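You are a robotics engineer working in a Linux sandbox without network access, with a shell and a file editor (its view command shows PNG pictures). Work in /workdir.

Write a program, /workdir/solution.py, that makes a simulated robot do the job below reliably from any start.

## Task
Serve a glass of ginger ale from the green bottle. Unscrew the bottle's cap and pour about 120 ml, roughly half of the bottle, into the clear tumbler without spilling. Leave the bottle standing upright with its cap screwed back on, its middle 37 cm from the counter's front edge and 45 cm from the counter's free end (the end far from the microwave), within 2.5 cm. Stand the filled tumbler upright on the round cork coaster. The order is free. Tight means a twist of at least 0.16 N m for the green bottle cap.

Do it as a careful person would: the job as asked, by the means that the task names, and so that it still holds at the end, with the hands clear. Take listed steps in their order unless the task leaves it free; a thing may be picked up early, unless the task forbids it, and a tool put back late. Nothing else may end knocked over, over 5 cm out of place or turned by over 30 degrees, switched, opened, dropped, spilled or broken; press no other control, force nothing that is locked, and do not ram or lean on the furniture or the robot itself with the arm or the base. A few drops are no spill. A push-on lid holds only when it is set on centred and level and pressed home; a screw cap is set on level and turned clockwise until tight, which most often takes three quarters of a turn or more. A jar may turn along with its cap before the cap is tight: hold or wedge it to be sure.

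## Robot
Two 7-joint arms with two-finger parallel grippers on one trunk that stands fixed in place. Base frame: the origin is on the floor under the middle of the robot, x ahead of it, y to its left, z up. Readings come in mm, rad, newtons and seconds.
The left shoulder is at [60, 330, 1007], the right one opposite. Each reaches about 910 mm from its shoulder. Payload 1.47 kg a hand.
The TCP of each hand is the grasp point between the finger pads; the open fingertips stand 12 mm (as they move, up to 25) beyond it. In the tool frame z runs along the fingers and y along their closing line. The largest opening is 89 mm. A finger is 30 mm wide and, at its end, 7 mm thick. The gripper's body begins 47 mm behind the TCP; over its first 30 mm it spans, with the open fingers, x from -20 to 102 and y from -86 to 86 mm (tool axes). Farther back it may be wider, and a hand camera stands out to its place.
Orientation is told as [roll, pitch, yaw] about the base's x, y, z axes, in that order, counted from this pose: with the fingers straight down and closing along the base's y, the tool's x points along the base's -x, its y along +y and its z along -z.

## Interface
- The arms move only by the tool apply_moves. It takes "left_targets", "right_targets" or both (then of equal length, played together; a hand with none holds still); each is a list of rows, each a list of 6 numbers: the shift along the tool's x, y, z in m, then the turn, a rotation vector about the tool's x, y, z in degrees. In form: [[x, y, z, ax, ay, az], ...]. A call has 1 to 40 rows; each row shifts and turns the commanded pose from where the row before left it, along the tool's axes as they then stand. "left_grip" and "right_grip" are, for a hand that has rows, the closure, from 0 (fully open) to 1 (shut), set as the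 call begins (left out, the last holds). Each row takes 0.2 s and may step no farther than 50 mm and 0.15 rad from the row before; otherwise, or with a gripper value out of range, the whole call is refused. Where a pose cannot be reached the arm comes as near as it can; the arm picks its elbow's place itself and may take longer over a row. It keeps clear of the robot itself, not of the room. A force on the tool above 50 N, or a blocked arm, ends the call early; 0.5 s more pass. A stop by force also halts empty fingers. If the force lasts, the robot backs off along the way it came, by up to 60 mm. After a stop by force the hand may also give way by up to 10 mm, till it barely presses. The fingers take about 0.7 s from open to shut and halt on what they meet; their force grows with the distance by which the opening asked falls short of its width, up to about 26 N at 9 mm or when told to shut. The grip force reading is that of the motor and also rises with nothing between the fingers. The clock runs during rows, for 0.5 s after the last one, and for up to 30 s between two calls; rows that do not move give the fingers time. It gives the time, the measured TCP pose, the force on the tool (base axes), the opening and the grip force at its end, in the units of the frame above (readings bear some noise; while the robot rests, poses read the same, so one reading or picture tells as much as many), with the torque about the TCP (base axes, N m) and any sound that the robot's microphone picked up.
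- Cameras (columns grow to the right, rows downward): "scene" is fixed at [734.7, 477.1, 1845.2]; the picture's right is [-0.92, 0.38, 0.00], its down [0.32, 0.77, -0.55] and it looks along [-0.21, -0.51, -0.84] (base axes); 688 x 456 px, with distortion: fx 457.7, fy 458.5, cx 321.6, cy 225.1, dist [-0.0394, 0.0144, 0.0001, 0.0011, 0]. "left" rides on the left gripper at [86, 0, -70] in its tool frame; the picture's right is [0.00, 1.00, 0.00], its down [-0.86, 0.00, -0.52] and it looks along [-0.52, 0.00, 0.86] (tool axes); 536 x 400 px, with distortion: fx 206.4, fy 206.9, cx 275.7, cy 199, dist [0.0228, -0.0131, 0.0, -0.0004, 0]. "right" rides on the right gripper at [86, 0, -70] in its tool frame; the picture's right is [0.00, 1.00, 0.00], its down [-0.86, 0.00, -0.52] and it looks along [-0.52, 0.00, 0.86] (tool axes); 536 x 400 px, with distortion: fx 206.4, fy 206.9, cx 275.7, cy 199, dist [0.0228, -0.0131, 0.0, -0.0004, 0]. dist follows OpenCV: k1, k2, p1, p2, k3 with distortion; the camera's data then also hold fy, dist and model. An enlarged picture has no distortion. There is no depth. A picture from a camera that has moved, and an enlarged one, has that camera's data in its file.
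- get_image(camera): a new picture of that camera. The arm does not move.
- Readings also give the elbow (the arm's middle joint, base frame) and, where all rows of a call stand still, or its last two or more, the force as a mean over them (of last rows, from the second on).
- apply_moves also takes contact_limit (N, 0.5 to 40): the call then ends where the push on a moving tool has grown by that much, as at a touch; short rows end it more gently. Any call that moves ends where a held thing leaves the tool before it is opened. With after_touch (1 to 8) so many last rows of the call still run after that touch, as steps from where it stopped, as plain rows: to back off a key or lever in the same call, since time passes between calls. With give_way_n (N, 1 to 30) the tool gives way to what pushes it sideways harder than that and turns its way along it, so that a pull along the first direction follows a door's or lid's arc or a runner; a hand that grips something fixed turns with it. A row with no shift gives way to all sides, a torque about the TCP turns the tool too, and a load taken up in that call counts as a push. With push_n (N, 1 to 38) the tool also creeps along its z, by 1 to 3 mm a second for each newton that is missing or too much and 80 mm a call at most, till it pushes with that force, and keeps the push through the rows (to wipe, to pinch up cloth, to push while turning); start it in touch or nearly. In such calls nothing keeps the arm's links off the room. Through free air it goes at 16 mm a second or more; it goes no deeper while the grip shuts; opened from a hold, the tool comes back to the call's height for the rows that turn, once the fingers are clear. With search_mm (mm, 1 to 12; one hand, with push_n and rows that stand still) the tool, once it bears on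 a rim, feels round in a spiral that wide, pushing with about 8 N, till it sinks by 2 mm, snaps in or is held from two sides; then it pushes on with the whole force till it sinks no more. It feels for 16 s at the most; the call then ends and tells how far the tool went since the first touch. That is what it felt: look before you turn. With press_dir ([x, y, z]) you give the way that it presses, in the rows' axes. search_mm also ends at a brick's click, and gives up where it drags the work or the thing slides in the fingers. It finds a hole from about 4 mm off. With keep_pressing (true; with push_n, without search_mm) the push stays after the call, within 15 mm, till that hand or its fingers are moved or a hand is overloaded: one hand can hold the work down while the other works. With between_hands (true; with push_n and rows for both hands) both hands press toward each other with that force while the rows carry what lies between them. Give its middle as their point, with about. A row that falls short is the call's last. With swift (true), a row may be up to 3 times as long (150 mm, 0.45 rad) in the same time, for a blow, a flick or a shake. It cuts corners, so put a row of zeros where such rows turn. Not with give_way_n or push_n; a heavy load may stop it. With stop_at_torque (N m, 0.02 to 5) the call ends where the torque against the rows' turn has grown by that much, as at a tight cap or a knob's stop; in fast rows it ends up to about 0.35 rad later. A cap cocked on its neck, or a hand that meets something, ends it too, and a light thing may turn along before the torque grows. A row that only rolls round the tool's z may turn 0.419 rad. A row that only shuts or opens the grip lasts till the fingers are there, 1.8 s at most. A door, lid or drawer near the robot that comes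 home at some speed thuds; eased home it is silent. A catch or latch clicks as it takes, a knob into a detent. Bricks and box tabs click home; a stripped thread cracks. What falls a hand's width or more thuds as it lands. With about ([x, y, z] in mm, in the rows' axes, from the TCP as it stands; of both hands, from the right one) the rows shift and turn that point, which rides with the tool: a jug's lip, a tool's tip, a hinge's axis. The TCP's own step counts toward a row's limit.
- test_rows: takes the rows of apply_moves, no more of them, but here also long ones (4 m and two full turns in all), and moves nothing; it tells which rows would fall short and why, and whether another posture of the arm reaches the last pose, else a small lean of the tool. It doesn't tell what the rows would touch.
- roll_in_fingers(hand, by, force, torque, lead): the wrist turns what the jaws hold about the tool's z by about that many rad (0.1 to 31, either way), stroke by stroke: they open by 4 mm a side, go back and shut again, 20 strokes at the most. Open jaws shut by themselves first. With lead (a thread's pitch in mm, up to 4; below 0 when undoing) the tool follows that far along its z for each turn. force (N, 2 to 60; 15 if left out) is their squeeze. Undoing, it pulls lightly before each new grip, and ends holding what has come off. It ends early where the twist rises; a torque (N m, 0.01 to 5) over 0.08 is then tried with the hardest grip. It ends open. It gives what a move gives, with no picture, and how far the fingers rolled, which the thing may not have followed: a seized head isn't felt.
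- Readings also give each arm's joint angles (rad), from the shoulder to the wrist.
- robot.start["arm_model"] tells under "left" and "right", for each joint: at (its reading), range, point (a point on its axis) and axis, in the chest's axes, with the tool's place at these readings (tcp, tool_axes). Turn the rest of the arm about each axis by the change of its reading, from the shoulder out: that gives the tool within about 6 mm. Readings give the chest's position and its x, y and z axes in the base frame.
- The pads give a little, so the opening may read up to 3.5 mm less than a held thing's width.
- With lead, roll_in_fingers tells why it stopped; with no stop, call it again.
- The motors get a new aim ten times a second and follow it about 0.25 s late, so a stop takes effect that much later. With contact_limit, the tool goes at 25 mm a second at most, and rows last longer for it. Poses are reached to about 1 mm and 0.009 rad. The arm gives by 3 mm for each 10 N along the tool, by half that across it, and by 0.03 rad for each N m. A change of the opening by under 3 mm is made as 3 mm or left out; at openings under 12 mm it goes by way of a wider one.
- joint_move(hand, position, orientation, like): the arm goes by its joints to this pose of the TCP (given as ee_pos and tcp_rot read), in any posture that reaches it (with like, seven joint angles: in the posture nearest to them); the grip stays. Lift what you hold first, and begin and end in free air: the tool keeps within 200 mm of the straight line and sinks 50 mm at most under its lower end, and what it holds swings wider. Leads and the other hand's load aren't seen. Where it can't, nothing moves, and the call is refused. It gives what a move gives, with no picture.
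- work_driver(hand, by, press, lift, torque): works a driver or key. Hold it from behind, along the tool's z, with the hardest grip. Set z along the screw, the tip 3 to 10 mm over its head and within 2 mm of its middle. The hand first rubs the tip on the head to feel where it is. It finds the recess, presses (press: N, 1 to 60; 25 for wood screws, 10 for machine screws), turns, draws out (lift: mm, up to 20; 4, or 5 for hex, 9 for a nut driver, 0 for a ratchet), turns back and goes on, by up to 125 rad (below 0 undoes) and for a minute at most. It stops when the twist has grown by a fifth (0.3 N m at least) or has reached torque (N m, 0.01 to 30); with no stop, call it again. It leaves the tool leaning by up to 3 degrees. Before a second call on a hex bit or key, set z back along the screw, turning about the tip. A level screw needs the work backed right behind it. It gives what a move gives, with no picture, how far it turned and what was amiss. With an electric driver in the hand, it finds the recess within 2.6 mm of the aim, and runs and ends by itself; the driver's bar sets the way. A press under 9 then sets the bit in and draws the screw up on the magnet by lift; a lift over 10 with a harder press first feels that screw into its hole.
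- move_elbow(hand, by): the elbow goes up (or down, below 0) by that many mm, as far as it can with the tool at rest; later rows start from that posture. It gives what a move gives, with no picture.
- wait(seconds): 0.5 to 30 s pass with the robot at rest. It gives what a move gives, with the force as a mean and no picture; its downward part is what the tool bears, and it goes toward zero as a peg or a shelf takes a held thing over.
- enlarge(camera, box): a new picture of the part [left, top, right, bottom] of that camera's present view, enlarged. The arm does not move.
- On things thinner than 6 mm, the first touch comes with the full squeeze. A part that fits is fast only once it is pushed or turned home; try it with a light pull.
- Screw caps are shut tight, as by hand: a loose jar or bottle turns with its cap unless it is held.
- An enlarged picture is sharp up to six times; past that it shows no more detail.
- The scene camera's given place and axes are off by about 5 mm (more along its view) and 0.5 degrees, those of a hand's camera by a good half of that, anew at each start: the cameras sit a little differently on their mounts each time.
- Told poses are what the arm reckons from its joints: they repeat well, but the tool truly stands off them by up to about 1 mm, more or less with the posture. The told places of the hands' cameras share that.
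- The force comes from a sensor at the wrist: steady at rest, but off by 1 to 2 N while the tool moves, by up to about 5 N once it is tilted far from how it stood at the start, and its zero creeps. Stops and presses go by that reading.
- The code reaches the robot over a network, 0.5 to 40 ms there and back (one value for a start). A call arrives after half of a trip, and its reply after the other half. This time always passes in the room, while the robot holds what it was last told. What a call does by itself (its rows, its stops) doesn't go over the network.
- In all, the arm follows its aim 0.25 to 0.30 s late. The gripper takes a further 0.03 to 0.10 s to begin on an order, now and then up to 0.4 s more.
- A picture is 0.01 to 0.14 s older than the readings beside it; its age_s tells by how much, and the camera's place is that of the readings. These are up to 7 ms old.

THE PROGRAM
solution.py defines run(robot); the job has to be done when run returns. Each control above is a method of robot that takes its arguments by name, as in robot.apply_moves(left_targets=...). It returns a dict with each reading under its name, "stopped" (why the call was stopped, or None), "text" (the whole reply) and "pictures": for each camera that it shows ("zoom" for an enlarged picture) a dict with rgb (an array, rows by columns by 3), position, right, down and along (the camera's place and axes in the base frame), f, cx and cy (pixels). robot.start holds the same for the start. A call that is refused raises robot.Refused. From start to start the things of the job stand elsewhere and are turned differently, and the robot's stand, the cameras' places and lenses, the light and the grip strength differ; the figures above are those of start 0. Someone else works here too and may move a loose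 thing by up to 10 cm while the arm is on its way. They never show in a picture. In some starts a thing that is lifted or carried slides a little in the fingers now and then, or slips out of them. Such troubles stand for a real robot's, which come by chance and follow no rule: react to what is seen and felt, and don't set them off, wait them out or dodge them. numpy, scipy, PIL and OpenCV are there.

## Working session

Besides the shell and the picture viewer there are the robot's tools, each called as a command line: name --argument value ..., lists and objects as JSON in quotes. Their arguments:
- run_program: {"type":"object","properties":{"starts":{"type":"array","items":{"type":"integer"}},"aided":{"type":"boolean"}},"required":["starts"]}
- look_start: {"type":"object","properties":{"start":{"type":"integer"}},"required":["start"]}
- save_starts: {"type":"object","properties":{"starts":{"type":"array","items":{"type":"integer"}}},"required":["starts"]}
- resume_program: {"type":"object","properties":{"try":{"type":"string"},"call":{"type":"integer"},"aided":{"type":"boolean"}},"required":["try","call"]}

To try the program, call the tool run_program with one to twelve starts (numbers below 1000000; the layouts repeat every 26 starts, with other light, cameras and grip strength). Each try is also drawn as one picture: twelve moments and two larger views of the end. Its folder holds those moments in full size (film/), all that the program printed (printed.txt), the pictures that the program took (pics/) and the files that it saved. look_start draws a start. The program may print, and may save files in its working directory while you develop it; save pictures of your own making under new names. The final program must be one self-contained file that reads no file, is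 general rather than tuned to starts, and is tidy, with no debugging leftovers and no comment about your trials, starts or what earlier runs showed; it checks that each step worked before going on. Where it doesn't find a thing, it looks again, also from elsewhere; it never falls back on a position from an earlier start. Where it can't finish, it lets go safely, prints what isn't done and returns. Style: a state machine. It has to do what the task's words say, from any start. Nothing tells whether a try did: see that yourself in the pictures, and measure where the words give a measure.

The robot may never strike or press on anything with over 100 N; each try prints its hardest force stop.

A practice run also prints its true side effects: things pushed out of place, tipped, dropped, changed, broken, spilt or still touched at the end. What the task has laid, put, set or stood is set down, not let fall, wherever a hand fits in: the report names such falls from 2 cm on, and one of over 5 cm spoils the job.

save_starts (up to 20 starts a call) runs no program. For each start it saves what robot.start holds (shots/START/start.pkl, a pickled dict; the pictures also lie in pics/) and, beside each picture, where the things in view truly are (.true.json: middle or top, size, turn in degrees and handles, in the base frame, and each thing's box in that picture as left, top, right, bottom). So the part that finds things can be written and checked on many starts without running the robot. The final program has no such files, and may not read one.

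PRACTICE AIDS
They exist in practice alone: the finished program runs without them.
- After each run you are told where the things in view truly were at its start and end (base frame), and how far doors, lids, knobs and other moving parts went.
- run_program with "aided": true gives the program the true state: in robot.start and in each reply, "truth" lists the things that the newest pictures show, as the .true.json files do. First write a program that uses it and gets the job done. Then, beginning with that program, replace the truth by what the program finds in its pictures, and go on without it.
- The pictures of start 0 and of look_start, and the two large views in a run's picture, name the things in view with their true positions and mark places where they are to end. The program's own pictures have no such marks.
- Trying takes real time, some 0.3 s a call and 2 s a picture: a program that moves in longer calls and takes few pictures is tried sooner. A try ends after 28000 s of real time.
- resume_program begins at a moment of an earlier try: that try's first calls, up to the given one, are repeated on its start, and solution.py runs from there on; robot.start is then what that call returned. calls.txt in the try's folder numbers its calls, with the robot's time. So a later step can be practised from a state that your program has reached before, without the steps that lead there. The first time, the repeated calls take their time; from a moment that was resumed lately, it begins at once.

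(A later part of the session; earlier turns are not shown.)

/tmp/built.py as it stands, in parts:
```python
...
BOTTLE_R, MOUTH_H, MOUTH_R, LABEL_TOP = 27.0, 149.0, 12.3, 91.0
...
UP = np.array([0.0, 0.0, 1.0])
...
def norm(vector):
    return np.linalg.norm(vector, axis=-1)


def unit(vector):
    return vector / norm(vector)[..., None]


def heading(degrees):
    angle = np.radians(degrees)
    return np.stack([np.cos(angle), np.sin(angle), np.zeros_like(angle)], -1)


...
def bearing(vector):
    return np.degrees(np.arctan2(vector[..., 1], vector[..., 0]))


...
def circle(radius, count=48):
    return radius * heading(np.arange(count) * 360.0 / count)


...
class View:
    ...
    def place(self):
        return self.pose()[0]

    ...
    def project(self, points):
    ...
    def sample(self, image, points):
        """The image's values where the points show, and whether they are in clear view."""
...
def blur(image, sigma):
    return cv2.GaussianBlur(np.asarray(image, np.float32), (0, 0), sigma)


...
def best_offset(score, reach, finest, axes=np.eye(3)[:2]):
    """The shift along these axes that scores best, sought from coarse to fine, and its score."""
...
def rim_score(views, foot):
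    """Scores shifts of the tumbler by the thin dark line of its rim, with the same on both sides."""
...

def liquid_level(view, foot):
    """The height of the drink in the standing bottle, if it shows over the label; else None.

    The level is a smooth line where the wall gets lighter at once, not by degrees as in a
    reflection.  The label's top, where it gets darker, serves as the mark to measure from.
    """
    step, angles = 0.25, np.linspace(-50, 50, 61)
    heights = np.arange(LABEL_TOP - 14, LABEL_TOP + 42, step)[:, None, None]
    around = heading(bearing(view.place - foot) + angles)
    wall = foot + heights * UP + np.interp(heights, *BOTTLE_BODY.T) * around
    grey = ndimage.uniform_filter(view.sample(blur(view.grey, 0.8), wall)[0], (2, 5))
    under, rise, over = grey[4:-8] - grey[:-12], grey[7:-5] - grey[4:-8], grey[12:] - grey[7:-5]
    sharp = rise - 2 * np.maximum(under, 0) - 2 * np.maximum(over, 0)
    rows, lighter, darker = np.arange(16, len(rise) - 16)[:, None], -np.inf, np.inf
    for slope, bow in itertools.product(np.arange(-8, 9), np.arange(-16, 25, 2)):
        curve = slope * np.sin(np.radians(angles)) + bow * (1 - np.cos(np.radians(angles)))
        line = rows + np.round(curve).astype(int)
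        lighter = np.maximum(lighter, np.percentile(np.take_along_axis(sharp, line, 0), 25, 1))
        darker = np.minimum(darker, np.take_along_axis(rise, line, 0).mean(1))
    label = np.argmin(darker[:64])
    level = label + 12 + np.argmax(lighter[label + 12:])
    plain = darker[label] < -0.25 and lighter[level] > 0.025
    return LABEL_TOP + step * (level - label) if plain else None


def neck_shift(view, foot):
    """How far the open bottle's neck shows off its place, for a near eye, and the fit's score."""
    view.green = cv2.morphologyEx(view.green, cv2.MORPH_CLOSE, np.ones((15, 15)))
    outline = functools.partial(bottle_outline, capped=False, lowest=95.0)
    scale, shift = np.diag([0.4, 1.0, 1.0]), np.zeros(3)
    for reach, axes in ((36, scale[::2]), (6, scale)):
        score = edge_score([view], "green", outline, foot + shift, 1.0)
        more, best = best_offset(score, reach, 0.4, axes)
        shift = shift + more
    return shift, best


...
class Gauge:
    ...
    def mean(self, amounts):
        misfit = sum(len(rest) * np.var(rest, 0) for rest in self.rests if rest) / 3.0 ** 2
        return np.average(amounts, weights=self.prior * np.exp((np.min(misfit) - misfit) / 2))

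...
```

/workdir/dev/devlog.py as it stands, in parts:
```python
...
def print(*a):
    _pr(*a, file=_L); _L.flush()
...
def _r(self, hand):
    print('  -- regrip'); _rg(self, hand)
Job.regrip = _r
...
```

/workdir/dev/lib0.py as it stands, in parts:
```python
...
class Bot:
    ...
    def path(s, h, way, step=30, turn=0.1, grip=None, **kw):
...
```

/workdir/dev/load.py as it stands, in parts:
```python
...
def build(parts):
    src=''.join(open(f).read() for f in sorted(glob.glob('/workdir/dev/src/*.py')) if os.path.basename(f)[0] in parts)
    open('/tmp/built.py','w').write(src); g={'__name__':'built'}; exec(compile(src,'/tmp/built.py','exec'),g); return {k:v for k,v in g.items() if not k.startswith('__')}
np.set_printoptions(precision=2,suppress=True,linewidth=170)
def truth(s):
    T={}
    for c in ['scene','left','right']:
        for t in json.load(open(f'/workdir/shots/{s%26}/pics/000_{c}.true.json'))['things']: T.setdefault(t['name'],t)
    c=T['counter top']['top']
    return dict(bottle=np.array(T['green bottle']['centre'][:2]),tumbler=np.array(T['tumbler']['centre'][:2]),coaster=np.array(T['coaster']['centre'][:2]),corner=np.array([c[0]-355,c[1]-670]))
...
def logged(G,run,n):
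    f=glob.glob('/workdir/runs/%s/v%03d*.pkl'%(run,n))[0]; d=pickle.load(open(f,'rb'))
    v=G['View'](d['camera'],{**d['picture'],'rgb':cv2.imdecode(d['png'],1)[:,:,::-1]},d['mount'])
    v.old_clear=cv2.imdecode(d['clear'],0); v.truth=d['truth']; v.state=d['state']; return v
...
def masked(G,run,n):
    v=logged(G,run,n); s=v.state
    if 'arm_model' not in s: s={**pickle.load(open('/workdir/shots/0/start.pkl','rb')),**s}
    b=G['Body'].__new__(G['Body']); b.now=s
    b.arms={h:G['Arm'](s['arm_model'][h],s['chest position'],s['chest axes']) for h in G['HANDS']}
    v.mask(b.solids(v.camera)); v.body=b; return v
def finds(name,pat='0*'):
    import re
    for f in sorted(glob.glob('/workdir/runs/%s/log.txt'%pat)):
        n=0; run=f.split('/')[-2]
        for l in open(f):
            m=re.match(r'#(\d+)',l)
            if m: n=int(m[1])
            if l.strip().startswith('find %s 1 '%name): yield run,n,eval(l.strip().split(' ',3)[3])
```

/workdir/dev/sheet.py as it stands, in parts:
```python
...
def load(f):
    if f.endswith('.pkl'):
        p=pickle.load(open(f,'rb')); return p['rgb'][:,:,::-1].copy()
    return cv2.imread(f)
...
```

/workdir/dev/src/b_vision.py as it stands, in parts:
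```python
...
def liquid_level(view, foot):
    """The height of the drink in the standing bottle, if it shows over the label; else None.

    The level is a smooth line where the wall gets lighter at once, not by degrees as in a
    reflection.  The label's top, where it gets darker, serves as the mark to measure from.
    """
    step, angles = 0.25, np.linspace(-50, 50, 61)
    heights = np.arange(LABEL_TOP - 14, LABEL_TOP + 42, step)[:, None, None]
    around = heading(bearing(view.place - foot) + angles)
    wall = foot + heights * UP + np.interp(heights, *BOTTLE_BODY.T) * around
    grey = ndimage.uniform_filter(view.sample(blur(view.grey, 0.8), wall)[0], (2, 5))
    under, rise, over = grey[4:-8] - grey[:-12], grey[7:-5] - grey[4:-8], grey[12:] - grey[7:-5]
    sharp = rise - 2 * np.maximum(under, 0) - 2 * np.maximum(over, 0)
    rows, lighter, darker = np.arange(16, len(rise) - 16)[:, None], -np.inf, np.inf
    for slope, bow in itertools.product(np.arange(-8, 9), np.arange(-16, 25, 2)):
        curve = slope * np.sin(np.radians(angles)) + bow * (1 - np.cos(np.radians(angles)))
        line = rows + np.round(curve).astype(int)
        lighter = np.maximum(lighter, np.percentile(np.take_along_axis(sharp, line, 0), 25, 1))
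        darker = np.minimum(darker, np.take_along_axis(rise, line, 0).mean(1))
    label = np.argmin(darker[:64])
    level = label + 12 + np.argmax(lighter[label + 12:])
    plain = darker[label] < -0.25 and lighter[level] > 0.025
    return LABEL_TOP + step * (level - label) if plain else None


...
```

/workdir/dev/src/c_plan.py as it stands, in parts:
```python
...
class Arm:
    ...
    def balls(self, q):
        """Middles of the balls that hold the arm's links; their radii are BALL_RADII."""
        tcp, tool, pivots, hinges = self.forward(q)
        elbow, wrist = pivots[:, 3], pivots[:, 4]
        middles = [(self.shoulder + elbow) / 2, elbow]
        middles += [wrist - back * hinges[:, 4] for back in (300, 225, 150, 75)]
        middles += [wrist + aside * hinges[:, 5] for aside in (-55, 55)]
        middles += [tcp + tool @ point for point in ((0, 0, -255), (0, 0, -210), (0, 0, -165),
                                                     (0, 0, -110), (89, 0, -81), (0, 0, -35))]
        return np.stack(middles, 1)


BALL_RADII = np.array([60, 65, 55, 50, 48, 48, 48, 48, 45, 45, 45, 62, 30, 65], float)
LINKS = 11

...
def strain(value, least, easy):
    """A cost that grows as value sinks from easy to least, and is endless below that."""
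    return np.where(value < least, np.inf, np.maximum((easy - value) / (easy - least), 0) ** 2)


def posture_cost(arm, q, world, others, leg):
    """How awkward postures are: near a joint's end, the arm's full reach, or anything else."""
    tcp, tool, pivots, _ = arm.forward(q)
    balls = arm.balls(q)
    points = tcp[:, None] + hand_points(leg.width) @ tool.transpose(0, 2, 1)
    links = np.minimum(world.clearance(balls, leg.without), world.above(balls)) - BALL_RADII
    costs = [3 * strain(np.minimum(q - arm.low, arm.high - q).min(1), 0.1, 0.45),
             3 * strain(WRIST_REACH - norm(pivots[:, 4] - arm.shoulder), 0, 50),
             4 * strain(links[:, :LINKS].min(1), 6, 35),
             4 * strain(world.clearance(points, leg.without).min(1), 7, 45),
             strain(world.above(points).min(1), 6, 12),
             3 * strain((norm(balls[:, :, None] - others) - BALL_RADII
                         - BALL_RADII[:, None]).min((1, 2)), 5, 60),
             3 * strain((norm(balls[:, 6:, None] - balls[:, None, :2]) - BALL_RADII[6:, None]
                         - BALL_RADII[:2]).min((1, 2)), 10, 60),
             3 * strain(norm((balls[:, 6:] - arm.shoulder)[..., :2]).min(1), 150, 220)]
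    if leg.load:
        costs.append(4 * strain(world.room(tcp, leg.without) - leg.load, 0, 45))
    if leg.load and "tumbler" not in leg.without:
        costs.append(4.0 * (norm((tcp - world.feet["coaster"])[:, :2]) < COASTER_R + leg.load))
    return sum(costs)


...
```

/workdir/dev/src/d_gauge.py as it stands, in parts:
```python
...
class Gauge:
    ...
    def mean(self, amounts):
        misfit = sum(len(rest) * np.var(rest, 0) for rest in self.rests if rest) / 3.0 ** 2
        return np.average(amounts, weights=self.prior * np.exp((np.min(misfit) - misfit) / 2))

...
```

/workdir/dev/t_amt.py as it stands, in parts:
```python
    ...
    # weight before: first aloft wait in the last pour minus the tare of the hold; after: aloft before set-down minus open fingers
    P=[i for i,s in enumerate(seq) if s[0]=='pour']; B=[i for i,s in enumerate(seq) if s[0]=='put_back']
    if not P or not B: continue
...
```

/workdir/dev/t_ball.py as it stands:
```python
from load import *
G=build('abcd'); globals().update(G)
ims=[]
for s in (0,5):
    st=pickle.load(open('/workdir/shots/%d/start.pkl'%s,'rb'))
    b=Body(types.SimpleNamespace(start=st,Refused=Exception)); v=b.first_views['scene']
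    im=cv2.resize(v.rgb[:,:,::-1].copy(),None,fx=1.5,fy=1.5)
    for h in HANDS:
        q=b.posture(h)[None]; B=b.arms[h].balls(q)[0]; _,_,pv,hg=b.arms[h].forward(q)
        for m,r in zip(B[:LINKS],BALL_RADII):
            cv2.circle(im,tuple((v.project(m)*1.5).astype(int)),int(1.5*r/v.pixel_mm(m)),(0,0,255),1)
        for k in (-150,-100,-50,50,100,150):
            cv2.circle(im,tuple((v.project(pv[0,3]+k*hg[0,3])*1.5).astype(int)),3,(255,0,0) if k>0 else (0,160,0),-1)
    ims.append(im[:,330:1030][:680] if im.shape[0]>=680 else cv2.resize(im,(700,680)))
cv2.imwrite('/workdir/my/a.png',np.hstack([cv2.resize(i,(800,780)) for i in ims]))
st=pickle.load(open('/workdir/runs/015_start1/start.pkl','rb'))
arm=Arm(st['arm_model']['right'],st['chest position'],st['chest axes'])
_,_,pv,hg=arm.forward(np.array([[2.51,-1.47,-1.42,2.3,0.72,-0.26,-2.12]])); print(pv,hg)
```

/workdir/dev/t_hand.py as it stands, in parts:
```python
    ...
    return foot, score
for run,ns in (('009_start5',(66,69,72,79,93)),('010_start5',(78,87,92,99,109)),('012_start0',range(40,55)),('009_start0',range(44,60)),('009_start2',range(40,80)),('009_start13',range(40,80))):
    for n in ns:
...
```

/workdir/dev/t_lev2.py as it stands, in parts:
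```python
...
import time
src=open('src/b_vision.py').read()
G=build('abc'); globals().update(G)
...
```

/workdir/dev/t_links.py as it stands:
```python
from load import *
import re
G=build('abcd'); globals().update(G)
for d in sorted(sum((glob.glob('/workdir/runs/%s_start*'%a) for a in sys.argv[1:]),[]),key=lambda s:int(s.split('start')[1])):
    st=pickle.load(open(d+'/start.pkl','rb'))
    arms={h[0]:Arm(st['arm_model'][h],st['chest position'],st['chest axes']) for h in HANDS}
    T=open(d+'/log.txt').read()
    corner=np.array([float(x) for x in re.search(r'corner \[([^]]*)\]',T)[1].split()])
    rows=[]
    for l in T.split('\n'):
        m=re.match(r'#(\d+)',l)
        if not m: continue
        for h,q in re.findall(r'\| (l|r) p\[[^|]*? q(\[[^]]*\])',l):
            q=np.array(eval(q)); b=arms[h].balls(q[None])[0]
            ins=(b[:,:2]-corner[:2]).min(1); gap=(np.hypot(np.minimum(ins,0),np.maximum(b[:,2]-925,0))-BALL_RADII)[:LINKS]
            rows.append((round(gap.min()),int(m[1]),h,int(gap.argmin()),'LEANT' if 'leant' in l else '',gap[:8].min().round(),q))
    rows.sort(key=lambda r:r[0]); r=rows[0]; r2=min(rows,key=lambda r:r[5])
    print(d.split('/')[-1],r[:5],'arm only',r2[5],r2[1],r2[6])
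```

View /workdir/my/a.png

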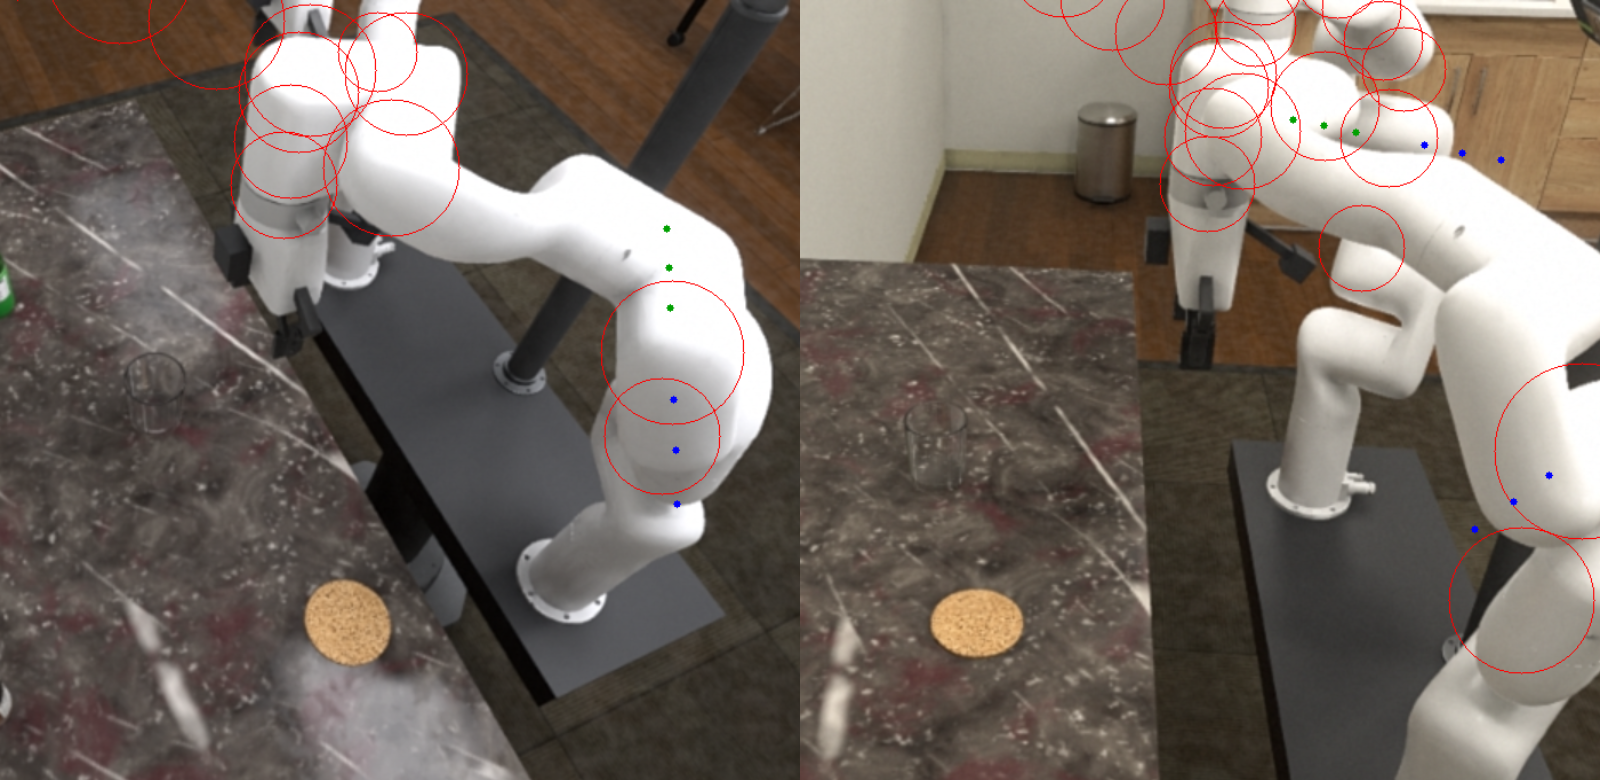

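```bash
cd /workdir/dev; python3 - <<'E'
s=open('src/c_plan.py').read()
s=s.replace('''        middles = [(self.shoulder + elbow) / 2, elbow]
        middles += [wrist - back * hinges[:, 4] for back in (300, 225, 150, 75)]
        middles += [wrist + aside * hinges[:, 5] for aside in (-55, 55)]
''','''        forearm = unit(hinges[:, 4] * ((wrist - elbow) * hinges[:, 4]).sum(1, keepdims=True))
        middles = [(self.shoulder + elbow) / 2, elbow, elbow - 80 * hinges[:, 3]]
        middles += [wrist - back * forearm - aside * hinges[:, 3]
                    for back, aside in ((285, 82), (215, 50), (215, 0), (145, 0), (75, 0))]
        middles += [wrist + aside * hinges[:, 5] for aside in (-55, 55)]
''')
s=s.replace("BALL_RADII = np.array([60, 65, 55, 50, 48, 48, 48, 48, 45, 45, 45, 62, 30, 65], float)\nLINKS = 11",
"BALL_RADII = np.array([60, 65, 55, 55, 50, 50, 48, 48, 48, 48, 45, 45, 45, 62, 30, 65], float)\nWRIST, LINKS = 8, 13")
s=s.replace("balls[:, 6:, None]","balls[:, WRIST:, None]").replace("BALL_RADII[6:, None]","BALL_RADII[WRIST:, None]").replace("balls[:, 6:] -","balls[:, WRIST:] -")
open('src/c_plan.py','w').write(s)
s=open('t_ball.py').read()
s=s.replace("for s in (0,5):","for s in (0,5,1,8):").replace("    ims.append(im[:,330:1030][:680] if im.shape[0]>=680 else cv2.resize(im,(700,680)))","    ims.append(cv2.resize(im,(800,540)))").replace("np.hstack([cv2.resize(i,(800,780)) for i in ims])","np.vstack([np.hstack(ims[:2]),np.hstack(ims[2:])])")
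open('t_ball.py','w').write(s)
E
python3 t_ball.py >/dev/null; sed -i 's/gap\[:8\]/gap[:10]/' t_links.py; python3 t_links.py 014 015
```

```text
014_start0 (26, 94, 'r', 12, '') arm only 40.0 169 [-2.   -0.68  1.88  2.2   2.65  1.17 -2.26]
015_start1 (-2, 57, 'r', 3, 'LEANT') arm only -2.0 57 [ 2.51 -1.47 -1.43  2.3   0.7  -0.26 -2.13]
015_start2 (28, 119, 'r', 12, '') arm only 45.0 45 [-0.52  0.67  0.    1.56  1.54  1.46 -2.23]
015_start3 (27, 18, 'r', 12, '') arm only 31.0 150 [ 0.11  0.8   0.34  1.4   1.18  1.57 -2.15]
014_start4 (29, 181, 'r', 12, '') arm only 32.0 58 [ 0.63  0.76 -0.63  1.59  2.06  1.46 -2.17]
014_start5 (25, 74, 'r', 12, '') arm only 40.0 168 [-0.36  0.64  0.15  1.62  1.48  1.4  -2.25]
015_start6 (30, 113, 'r', 12, '') arm only 62.0 173 [-1.51 -0.61  1.91  2.13  2.28  1.45 -2.2 ]
015_start7 (28, 122, 'r', 12, '') arm only 31.0 49 [ 0.55  0.82 -0.71  1.54  1.92  1.79 -2.17]
015_start8 (27, 32, 'r', 12, '') arm only 63.0 19 [-0.24  0.34  0.17  2.06  2.06  1.   -2.53]
015_start9 (26, 207, 'r', 12, '') arm only 33.0 49 [-0.12  0.78  0.23  1.41  1.64  1.06 -2.21]
015_start10 (27, 122, 'r', 12, '') arm only 45.0 164 [-0.2   0.58  0.31  1.74  1.67  1.09 -2.34]
015_start11 (25, 247, 'r', 12, '') arm only 35.0 247 [-1.56 -0.7   2.09  2.    2.54  1.18 -2.24]
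015_start12 (27, 92, 'r', 12, '') arm only 31.0 19 [ 0.46  0.81 -0.52  1.45  2.23  1.09 -2.18]
015_start13 (27, 71, 'r', 12, '') arm only 37.0 161 [-0.13  0.72  0.25  1.51  1.65  1.07 -2.25]
015_start14 (27, 166, 'r', 12, '') arm only 35.0 50 [-0.27  0.73  0.11  1.47  1.48  1.41 -2.19]
```

View /workdir/my/a.png

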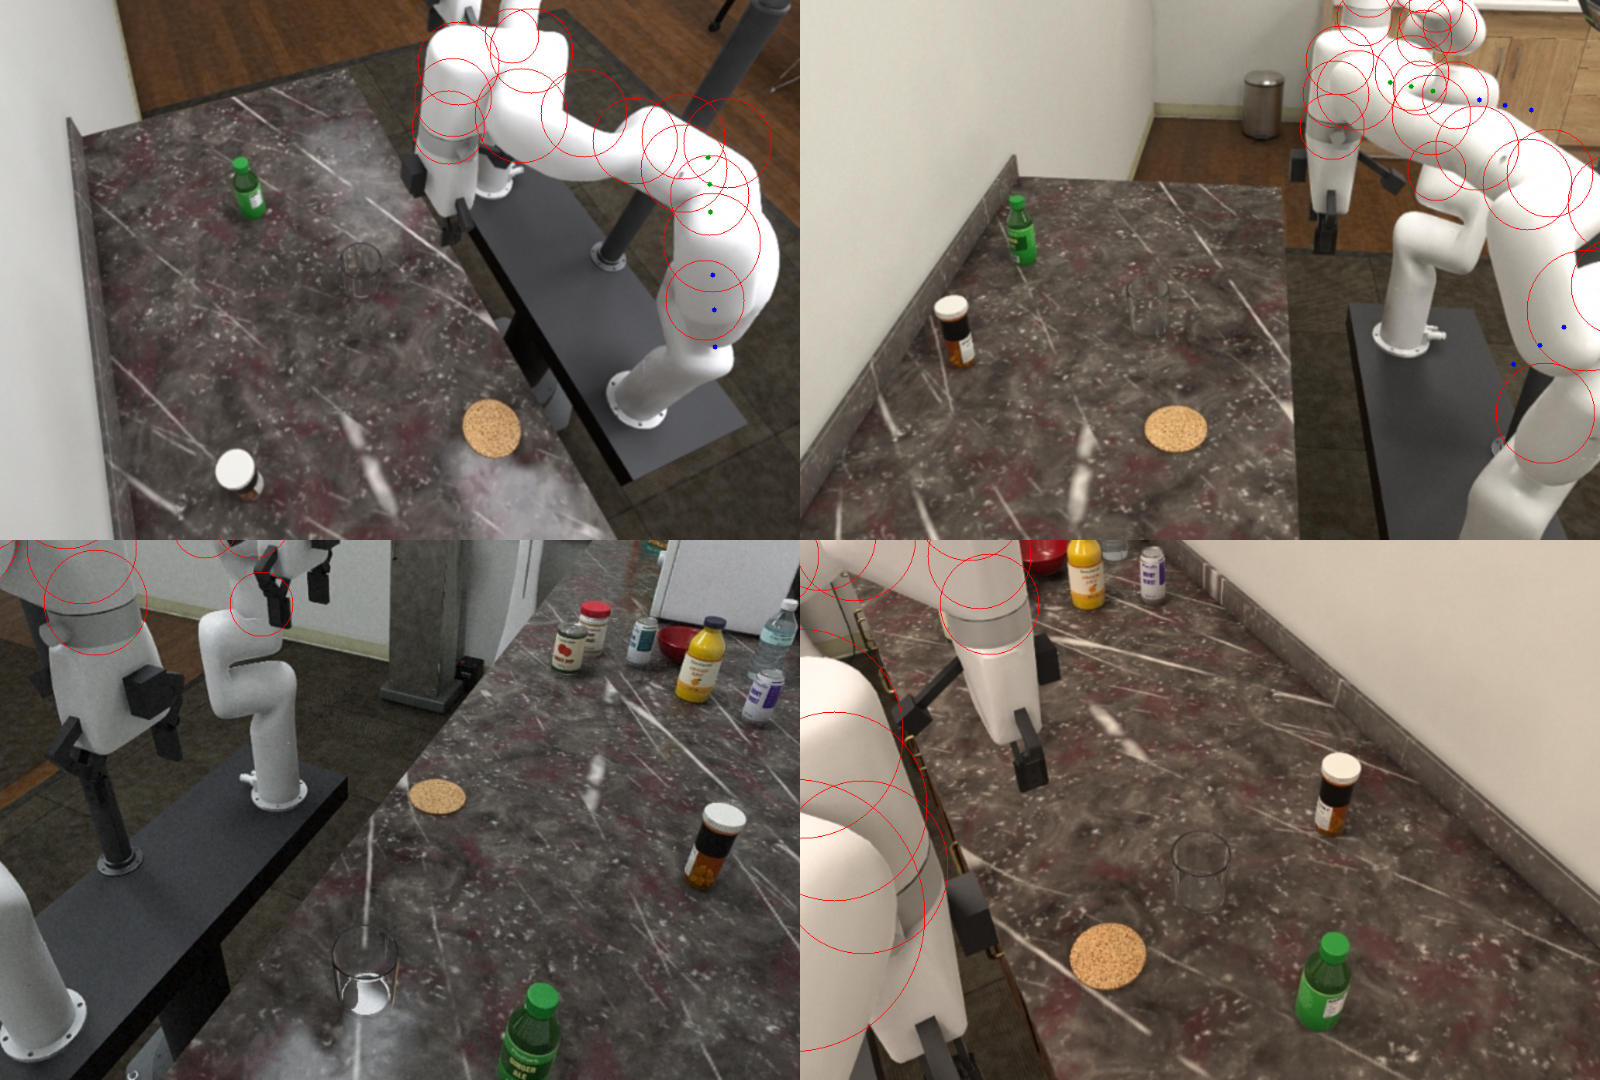

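```bash
cd /workdir/dev; cat > t_fill.py <<'E'
from load import *
import re
G=build('abcd'); globals().update(G)
def crop(run,n,foot=None):
    v=logged(G,run,n); t=v.truth['tumbler']; foot=t-46*UP
    sh,sc=best_offset(rim_score([v],foot),6,0.3); foot=foot+sh
    b=bearing(v.place-foot); ang=np.linspace(-60,60,150); H=np.arange(70,-6,-0.2)
    R=33.5+H*(40-33.5)/92-1.5
    P=foot+H[:,None,None]*UP+R[:,None,None]*heading(b+ang)[None]
    im=v.sample(v.rgb[:,:,::-1].copy(),P)[0].copy()
    im=cv2.resize(im,(200,380)); im=np.clip((im.astype(float)-im.mean())*2+128,0,255).astype(np.uint8)
    for h in range(0,70,5): cv2.line(im,(0,int((70-h)*5)),(14 if h%10==0 else 7,int((70-h)*5)),(0,0,255),1); (h%10==0) and cv2.putText(im,str(h),(15,int((70-h)*5)+4),0,0.4,(0,0,255),1)
    cv2.putText(im,'%s %d'%(run[1:].replace('_start','/'),n),(40,14),0,0.5,(0,255,255),2)
    cv2.putText(im,'el%.0f s%.1f'%(np.degrees(np.arctan2(v.place[2]-foot[2]-40,norm((v.place-foot)[:2]))),sc/.3),(40,32),0,0.5,(0,255,255),2)
    return im
ims=[crop('010_start5',128),crop('010_start5',132)]
for d in sorted(sum((glob.glob('/workdir/runs/%s_start*'%a) for a in sys.argv[1:]),[]),key=lambda s:int(s.split('start')[1])):
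    run=d.split('/')[-1]; n=0; st=None; c=[]
    for l in open(d+'/log.txt'):
        m=re.match(r'#(\d+)',l)
        if m: n=int(m[1])
        if l.startswith('====='): st=l[6:].strip()
        if '-- regrip' in l and st=='put_back': c.append(n)
    fs=[k for k in range(c[-1],c[-1]+6) if glob.glob(d+'/v%03d_right*'%k)]
    try: ims.append(crop(run,fs[0]))
    except Exception as e: print(run,e)
while len(ims)%8: ims.append(np.zeros_like(ims[0]))
cv2.imwrite('/workdir/my/a.png',np.vstack([np.hstack(ims[i:i+8]) for i in range(0,len(ims),8)]))
E
python3 t_fill.py 014 015
```

```text
(no output)
```

View /workdir/my/a.png

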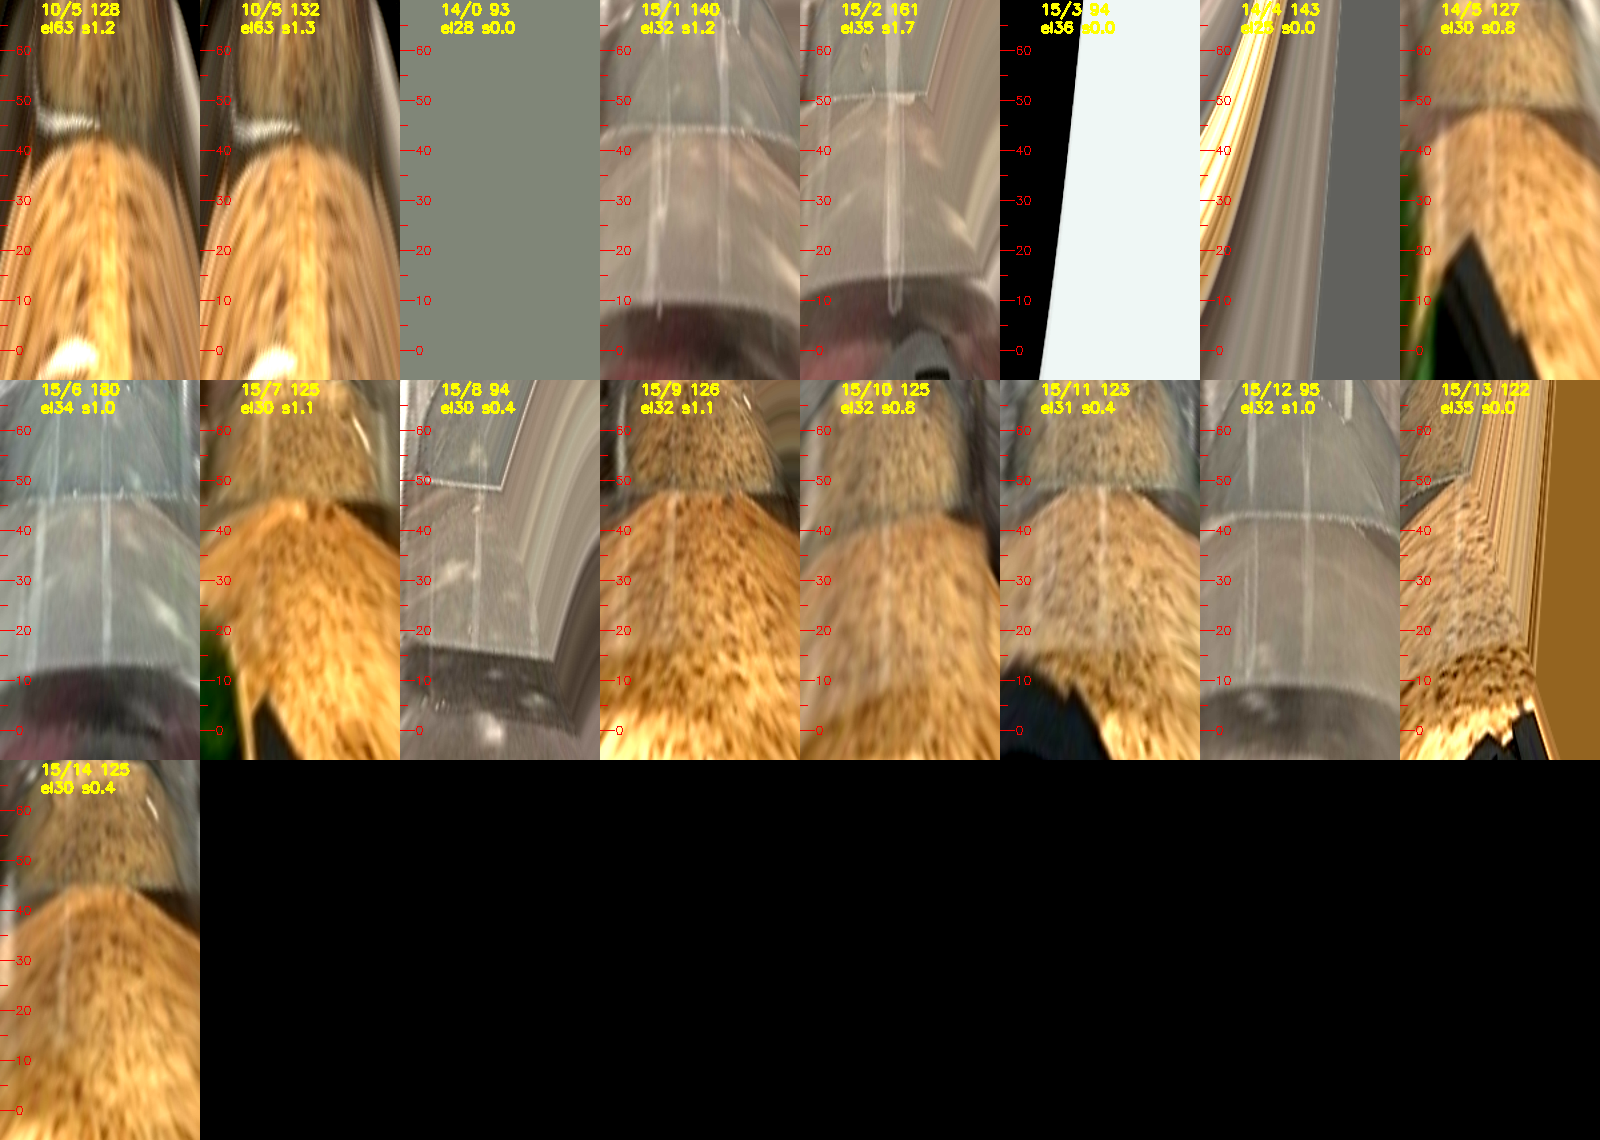

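```bash
cd /workdir/dev; cat > /tmp/t.py <<'E'
import sys; sys.path.insert(0,'/workdir/dev')
from load import *
G=build('abcd'); globals().update(G)
v=masked(G,'013_start6',222); foot=np.array([580.4,-211.1,926.2])
res=[]
g=blur(v.grey,1.0)
for h in np.arange(4,20,1.0):
  for r in np.arange(26,37,0.25):
    for dx in np.arange(-1.5,1.6,0.5):
      for dy in np.arange(-1.5,1.6,0.5):
        P=[foot+(dx,dy,h)+circle(r+k,90) for k in (-0.8,0,0.8)]
        a,b,c=[v.sample(g,p)[0] for p in P]
        res.append((np.abs(np.tanh((b-(a+c)/2)/0.1)).mean(),h,r,dx,dy))
res.sort(reverse=True); print(np.array(res[:6]))
im=v.rgb[:,:,::-1].copy(); _,h,r,dx,dy=res[0]
for P in (foot+(dx,dy,h)+circle(r,40),foot+92*UP+circle(37,40),foot+92*UP+circle(40,40)):
    for p in v.project(P): cv2.circle(im,tuple(p.astype(int)),1,(0,0,255),-1)
cv2.imwrite('/workdir/my/a.png',im)
E
python3 /tmp/t.py; grep -h -A12 '"name": "tumbler"' /workdir/shots/0/pics/000_scene.true.json | head -30 | tr -d '\n '
```

```text
[[ 0.47 19.   30.5   1.    1.  ]
 [ 0.47 14.   31.5   1.5   1.5 ]
 [ 0.46 18.   31.25  0.5   1.5 ]
 [ 0.46 19.   31.25  0.5   1.5 ]
 [ 0.46 16.   31.25  1.5   1.5 ]
 [ 0.46 12.   31.75  1.5   1.5 ]]
{"time_s":0.0,"things":[{"name":"greenbottle","centre":[699.0,-309.0,999.0],"size":[54.0,54.0,149.0],"yaw":-24.0,"tilt":0,"foot_top_z":[925.0,1074.0],"box":[199,141,229,187]},{"name":"tumbler","centre":[545.0,-47.0,971.0],"size":[80.0,78.0,92.0],"yaw":110.0,"tilt":0,"foot_top_z":[925.0,1017.0],"box":[292,205,329,254]},{"name":"countertop","top":[685.0,-30.0,925.0],"size":[670.0,1300.0],"yaw":0.0},{"name":"coaster","centre":[438.0,301.0,928.0],"size":[100.0,100.0,6.0],"yaw":-22.0,"tilt":0,"foot_top_z":[925.0,931.0],"box":[397,337,448,388]}]}
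```

View /workdir/my/a.png

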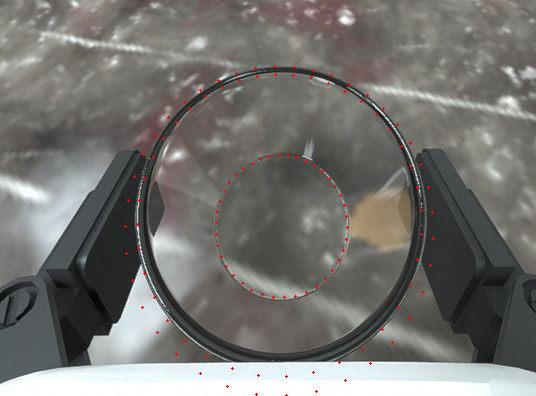

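```bash
cd /workdir/dev; cat > t_lv.py <<'E'
#!/usr/bin/env python3
import sys,glob,re,pickle,cv2,numpy as np
ims=[]
for a in sys.argv[1:]:
  for d in sorted(glob.glob('/workdir/runs/'+a),key=lambda s:int(s.split('start')[1])):
    n=0
    for l in open(d+'/log.txt'):
        m=re.match(r'#(\d+)',l)
        if m: n=int(m[1])
        if l.strip().startswith('level'):
            im=cv2.imdecode(pickle.load(open(glob.glob(d+'/v%03d*'%n)[0],'rb'))['png'],1)
            im=cv2.resize(im[:,90:-90],(400,450)); im=np.clip(im*1.4,0,255).astype(np.uint8)
            cv2.putText(im,d.split('/')[-1]+l.rstrip()[5:],(5,18),0,0.6,(0,0,255),2); ims.append(im)
while len(ims)%4: ims.append(np.zeros_like(ims[0]))
cv2.imwrite('/workdir/my/a.png',np.vstack([np.hstack(ims[i:i+4]) for i in range(0,len(ims),4)]))
E
python3 t_lv.py 015_start13 015_start2 015_start12 015_start14
```

```text
(no output)
```

View /workdir/my/a.png

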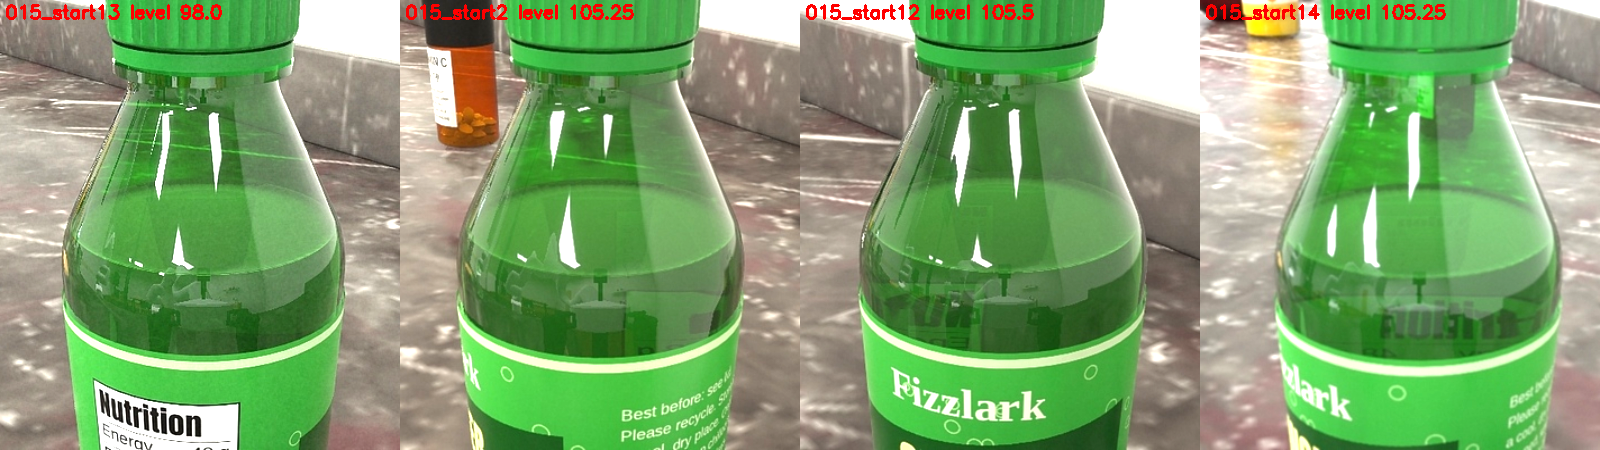

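```bash
cd /workdir/dev; cat > t_lev4.py <<'E'
from load import *
import re
G=build('abcd'); globals().update(G)
import inspect
src=open('/tmp/built.py').read(); a=src.index('def liquid_level'); b=src.index('def neck_shift')
f=src[a:b].replace('    return LABEL_TOP + step','    DBG.update(locals())\n    return LABEL_TOP + step'); G2=dict(G); G2['DBG']=DBG={}; exec(f,G2)
ims=[]
for d in sorted(glob.glob('/workdir/runs/01[3-9]_start*')+glob.glob('/workdir/runs/0[2-9]*_start*'),key=lambda s:(s.split('/')[-1][:3],int(s.split('start')[1]))):
    n=0; run=d.split('/')[-1]
    if not os.path.exists(d+'/log.txt'): continue
    for l in open(d+'/log.txt'):
        m=re.match(r'#(\d+)',l)
        if m: n=int(m[1])
        if l.strip().startswith('find bottle'): foot=np.array(eval(l.strip().split(' ',3)[3])[0][0])
        if l.strip().startswith('level'):
            v=logged(G,run,n); r=G2['liquid_level'](v,foot); D=DBG
            L=D['lighter'].copy(); k=D['level']; L[max(k-8,0):k+9]=-1; L[:D['label']+12]=-1
            print(run[1:3]+'/'+run[9:],r,'lab %d %.2f lev %.3f next %.3f@%.1f'%(D['label'],D['darker'][D['label']],D['lighter'][k],L.max(),91+.25*(L.argmax()-D['label'])))
            if run in sys.argv: ims.append(cv2.resize(np.clip((D['grey']-D['grey'].mean())*150+128,0,255).astype(np.uint8)[::-1],(400,700)))
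            break
if ims: cv2.imwrite('/workdir/my/a.png',np.hstack(ims))
E
python3 t_lev4.py 015_start13 015_start14
```

```text
13/0 105.75 lab 45 -0.57 lev 0.121 next -0.026@124.5
13/2 105.5 lab 39 -0.54 lev 0.077 next -0.007@118.8
13/3 104.0 lab 46 -0.61 lev 0.155 next -0.026@111.8
13/8 104.25 lab 42 -0.59 lev 0.122 next -0.022@107.5
13/10 104.0 lab 43 -0.51 lev 0.053 next -0.024@122.0
14/0 105.5 lab 46 -0.57 lev 0.124 next -0.024@121.2
14/4 105.25 lab 33 -0.58 lev 0.153 next -0.005@124.8
14/5 104.25 lab 44 -0.56 lev 0.066 next -0.014@122.8
15/1 105.25 lab 40 -0.55 lev 0.087 next 0.031@122.2
15/2 105.25 lab 39 -0.55 lev 0.057 next 0.000@118.5
15/3 104.0 lab 46 -0.62 lev 0.142 next -0.023@107.2
15/6 104.25 lab 41 -0.54 lev 0.091 next -0.016@117.8
15/7 105.25 lab 37 -0.52 lev 0.135 next -0.015@94.0
15/8 104.25 lab 43 -0.58 lev 0.122 next -0.019@95.2
15/9 105.25 lab 38 -0.53 lev 0.121 next -0.024@113.5
15/10 104.0 lab 43 -0.50 lev 0.047 next -0.021@112.8
15/11 105.25 lab 41 -0.54 lev 0.062 next -0.021@121.5
15/12 105.5 lab 44 -0.56 lev 0.167 next -0.018@109.5
15/13 98.0 lab 5 -0.69 lev 0.492 next 0.151@114.0
15/14 105.0 lab 40 -0.51 lev 0.109 next -0.001@118.0
```

View /workdir/my/a.png

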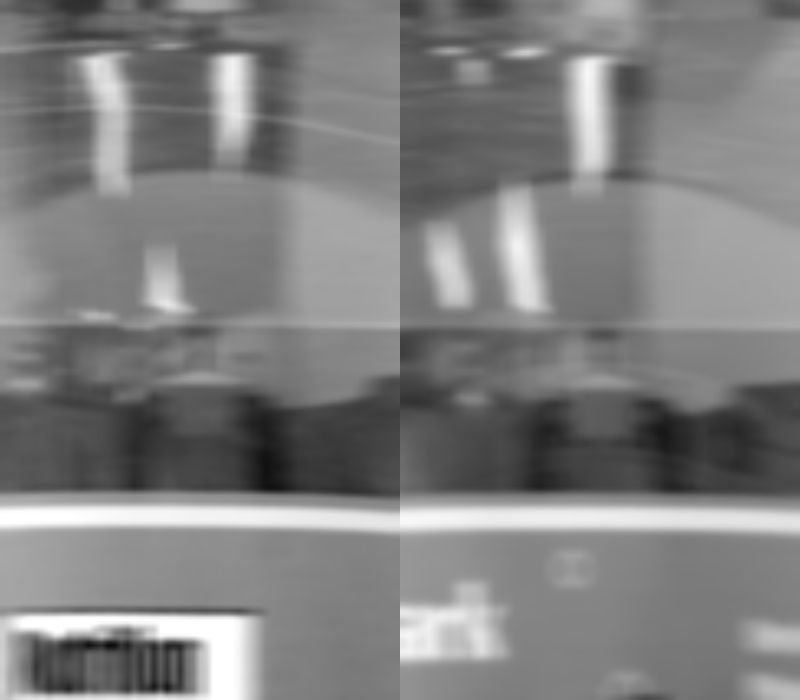

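```bash
cd /workdir/dev; python3 - <<'E'
s=open('src/b_vision.py').read()
s=s.replace("np.minimum(darker, np.take_along_axis(rise, line, 0).mean(1))","np.minimum(darker, np.percentile(np.take_along_axis(rise, line, 0), 80, 1))")
s=s.replace("plain = darker[label] < -0.25 and","plain = darker[label] < -0.2 and")
open('src/b_vision.py','w').write(s)
s=open('src/d_gauge.py').read()
s=s.replace("/ 3.0 ** 2","/ 4.5 ** 2")
open('src/d_gauge.py','w').write(s)
s=open('src/c_plan.py').read()
s=s.replace("             4 * strain(links[:, :LINKS].min(1), 6, 35),\n","             4 * strain(links[:, :WRIST].min(1), 15, 55),\n             4 * strain(links[:, WRIST:LINKS].min(1), 6, 35),\n")
open('src/c_plan.py','w').write(s)
E
python3 t_lev4.py | cut -c1-60 | paste - - ; grep -n 'cap' /workdir/runs/015_start1/log.txt | grep truth | tail -3; ls /workdir/runs/015_start11/ | grep job; ls /workdir/runs/015_start1/ | grep job | head -8; cat x1.py | head -30
```

```text
13/0 105.75 lab 45 -0.53 lev 0.121 next -0.026@124.5	13/2 105.75 lab 38 -0.51 lev 0.077 next -0.007@119.0
13/3 104.0 lab 46 -0.58 lev 0.155 next -0.026@111.8	13/8 105.5 lab 37 -0.55 lev 0.122 next -0.022@108.8
13/10 105.0 lab 39 -0.48 lev 0.053 next -0.019@94.0	14/0 105.5 lab 46 -0.54 lev 0.124 next -0.024@121.2
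14/4 105.25 lab 33 -0.56 lev 0.153 next -0.005@124.8	14/5 105.25 lab 40 -0.50 lev 0.066 next -0.014@123.8
15/1 105.25 lab 40 -0.53 lev 0.087 next 0.031@122.2	15/2 105.25 lab 39 -0.49 lev 0.057 next 0.000@118.5
15/3 104.0 lab 46 -0.58 lev 0.142 next -0.023@107.2	15/6 105.25 lab 37 -0.50 lev 0.091 next -0.016@118.8
15/7 105.25 lab 37 -0.50 lev 0.135 next -0.015@94.0	15/8 105.25 lab 39 -0.56 lev 0.122 next -0.019@96.2
15/9 105.25 lab 38 -0.51 lev 0.121 next -0.024@113.5	15/10 105.25 lab 38 -0.46 lev 0.047 next -0.021@114.0
15/11 105.25 lab 41 -0.50 lev 0.062 next -0.021@121.5	15/12 105.5 lab 44 -0.54 lev 0.167 next -0.018@109.5
15/13 105.25 lab 40 -0.56 lev 0.151 next 0.040@122.2	15/14 105.0 lab 40 -0.49 lev 0.109 next -0.001@118.0
148:      truth green bottle cap [ 463.  124. 1132.] {'yaw': 99.0, 'tilt': 0, 'foot_top_z': [1124.0, 1139.0]}
151:      truth green bottle cap [457. 311. 944.] {'yaw': -103.0, 'tilt': 92, 'foot_top_z': [924.0, 965.0]}
157:      truth green bottle cap [515. 554. 940.] {'yaw': 76.0, 'tilt': 90, 'foot_top_z': [925.0, 956.0]}
job011.pkl
job039.pkl
job065.pkl
job074.pkl
job085.pkl
job114.pkl
job126.pkl
job135.pkl
job144.pkl
job152.pkl
job161.pkl
job169.pkl
job178.pkl
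job186.pkl
job195.pkl
job203.pkl
job212.pkl
job220.pkl
job229.pkl
job237.pkl
job246.pkl
job254.pkl
job263.pkl
job271.pkl
job279.pkl
job287.pkl
job295.pkl
job303.pkl
job312.pkl
job320.pkl
job328.pkl
job336.pkl
job345.pkl
job353.pkl
job362.pkl
job012.pkl
job036.pkl
job064.pkl
job074.pkl
job093.pkl
job102.pkl
job131.pkl
job143.pkl

def experiment(j, n):
    b, w, plan = j.body, j.world, j.serving
    L = 'left'
    spot = np.array([430., 420., w.top])
    ax = b.pose(L)[1]
    b.move(L, [Leg(spot + 150*UP, ax), Leg(spot + 36*UP, ax)])
    b.play(L, b.rows(L, [Leg(spot + 20*UP, ax)], 3, 0.1), contact_limit=3.0)
    b.grip(L, OPENING); j.rise(L)
    T = w.feet['tumbler']; g = Grip(62., 30., 79., 0)
    arm = b.arms[L]
    yaws = np.repeat([-70., -80., -90., -100.], 4); seeds = np.tile(SEEDS, (4, 1))
    legs = reach_legs(w, 'tumbler', T, g, yaws)
    others = b.arms['right'].balls(b.posture('right')[None])[0]
    q, c = enter(arm, seeds, legs[0], w, others)
    _, c = rehearse(arm, q, c, legs[1:], w, others)
    k, tot = j.planner.pick(w, L, q, c); say('left', yaws[k], tot, c)
    j.park(L); b.go(L, q[k])
    legs = reach_legs(w, 'tumbler', T, g, yaws[k])
    b.move(L, legs[1:], 25.0); b.grip(L, 0.0)
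    b.move(L, [b.shifted(L, 6*UP)])
    T = T + 6*UP
    foot = w.feet['bottle']
    j.carry(HOLDER, carry_legs("bottle", BODY_GRIP, [(foot, plan.first)])[:1])
    j.carry(HOLDER, [pour_leg(T, plan.yaw, 0)])
    b.look(HOLDER); b.look(L)
    j.carry(HOLDER, [pour_leg(T, plan.yaw, t) for t in (22, 45, 60)])
    def weigh(th):
        r = b.call('wait', seconds=0.5)
        say('W', th, r['clock'], r['left_mean force'][2], r['right_mean force'][2], r['right_ft_torque'])
```

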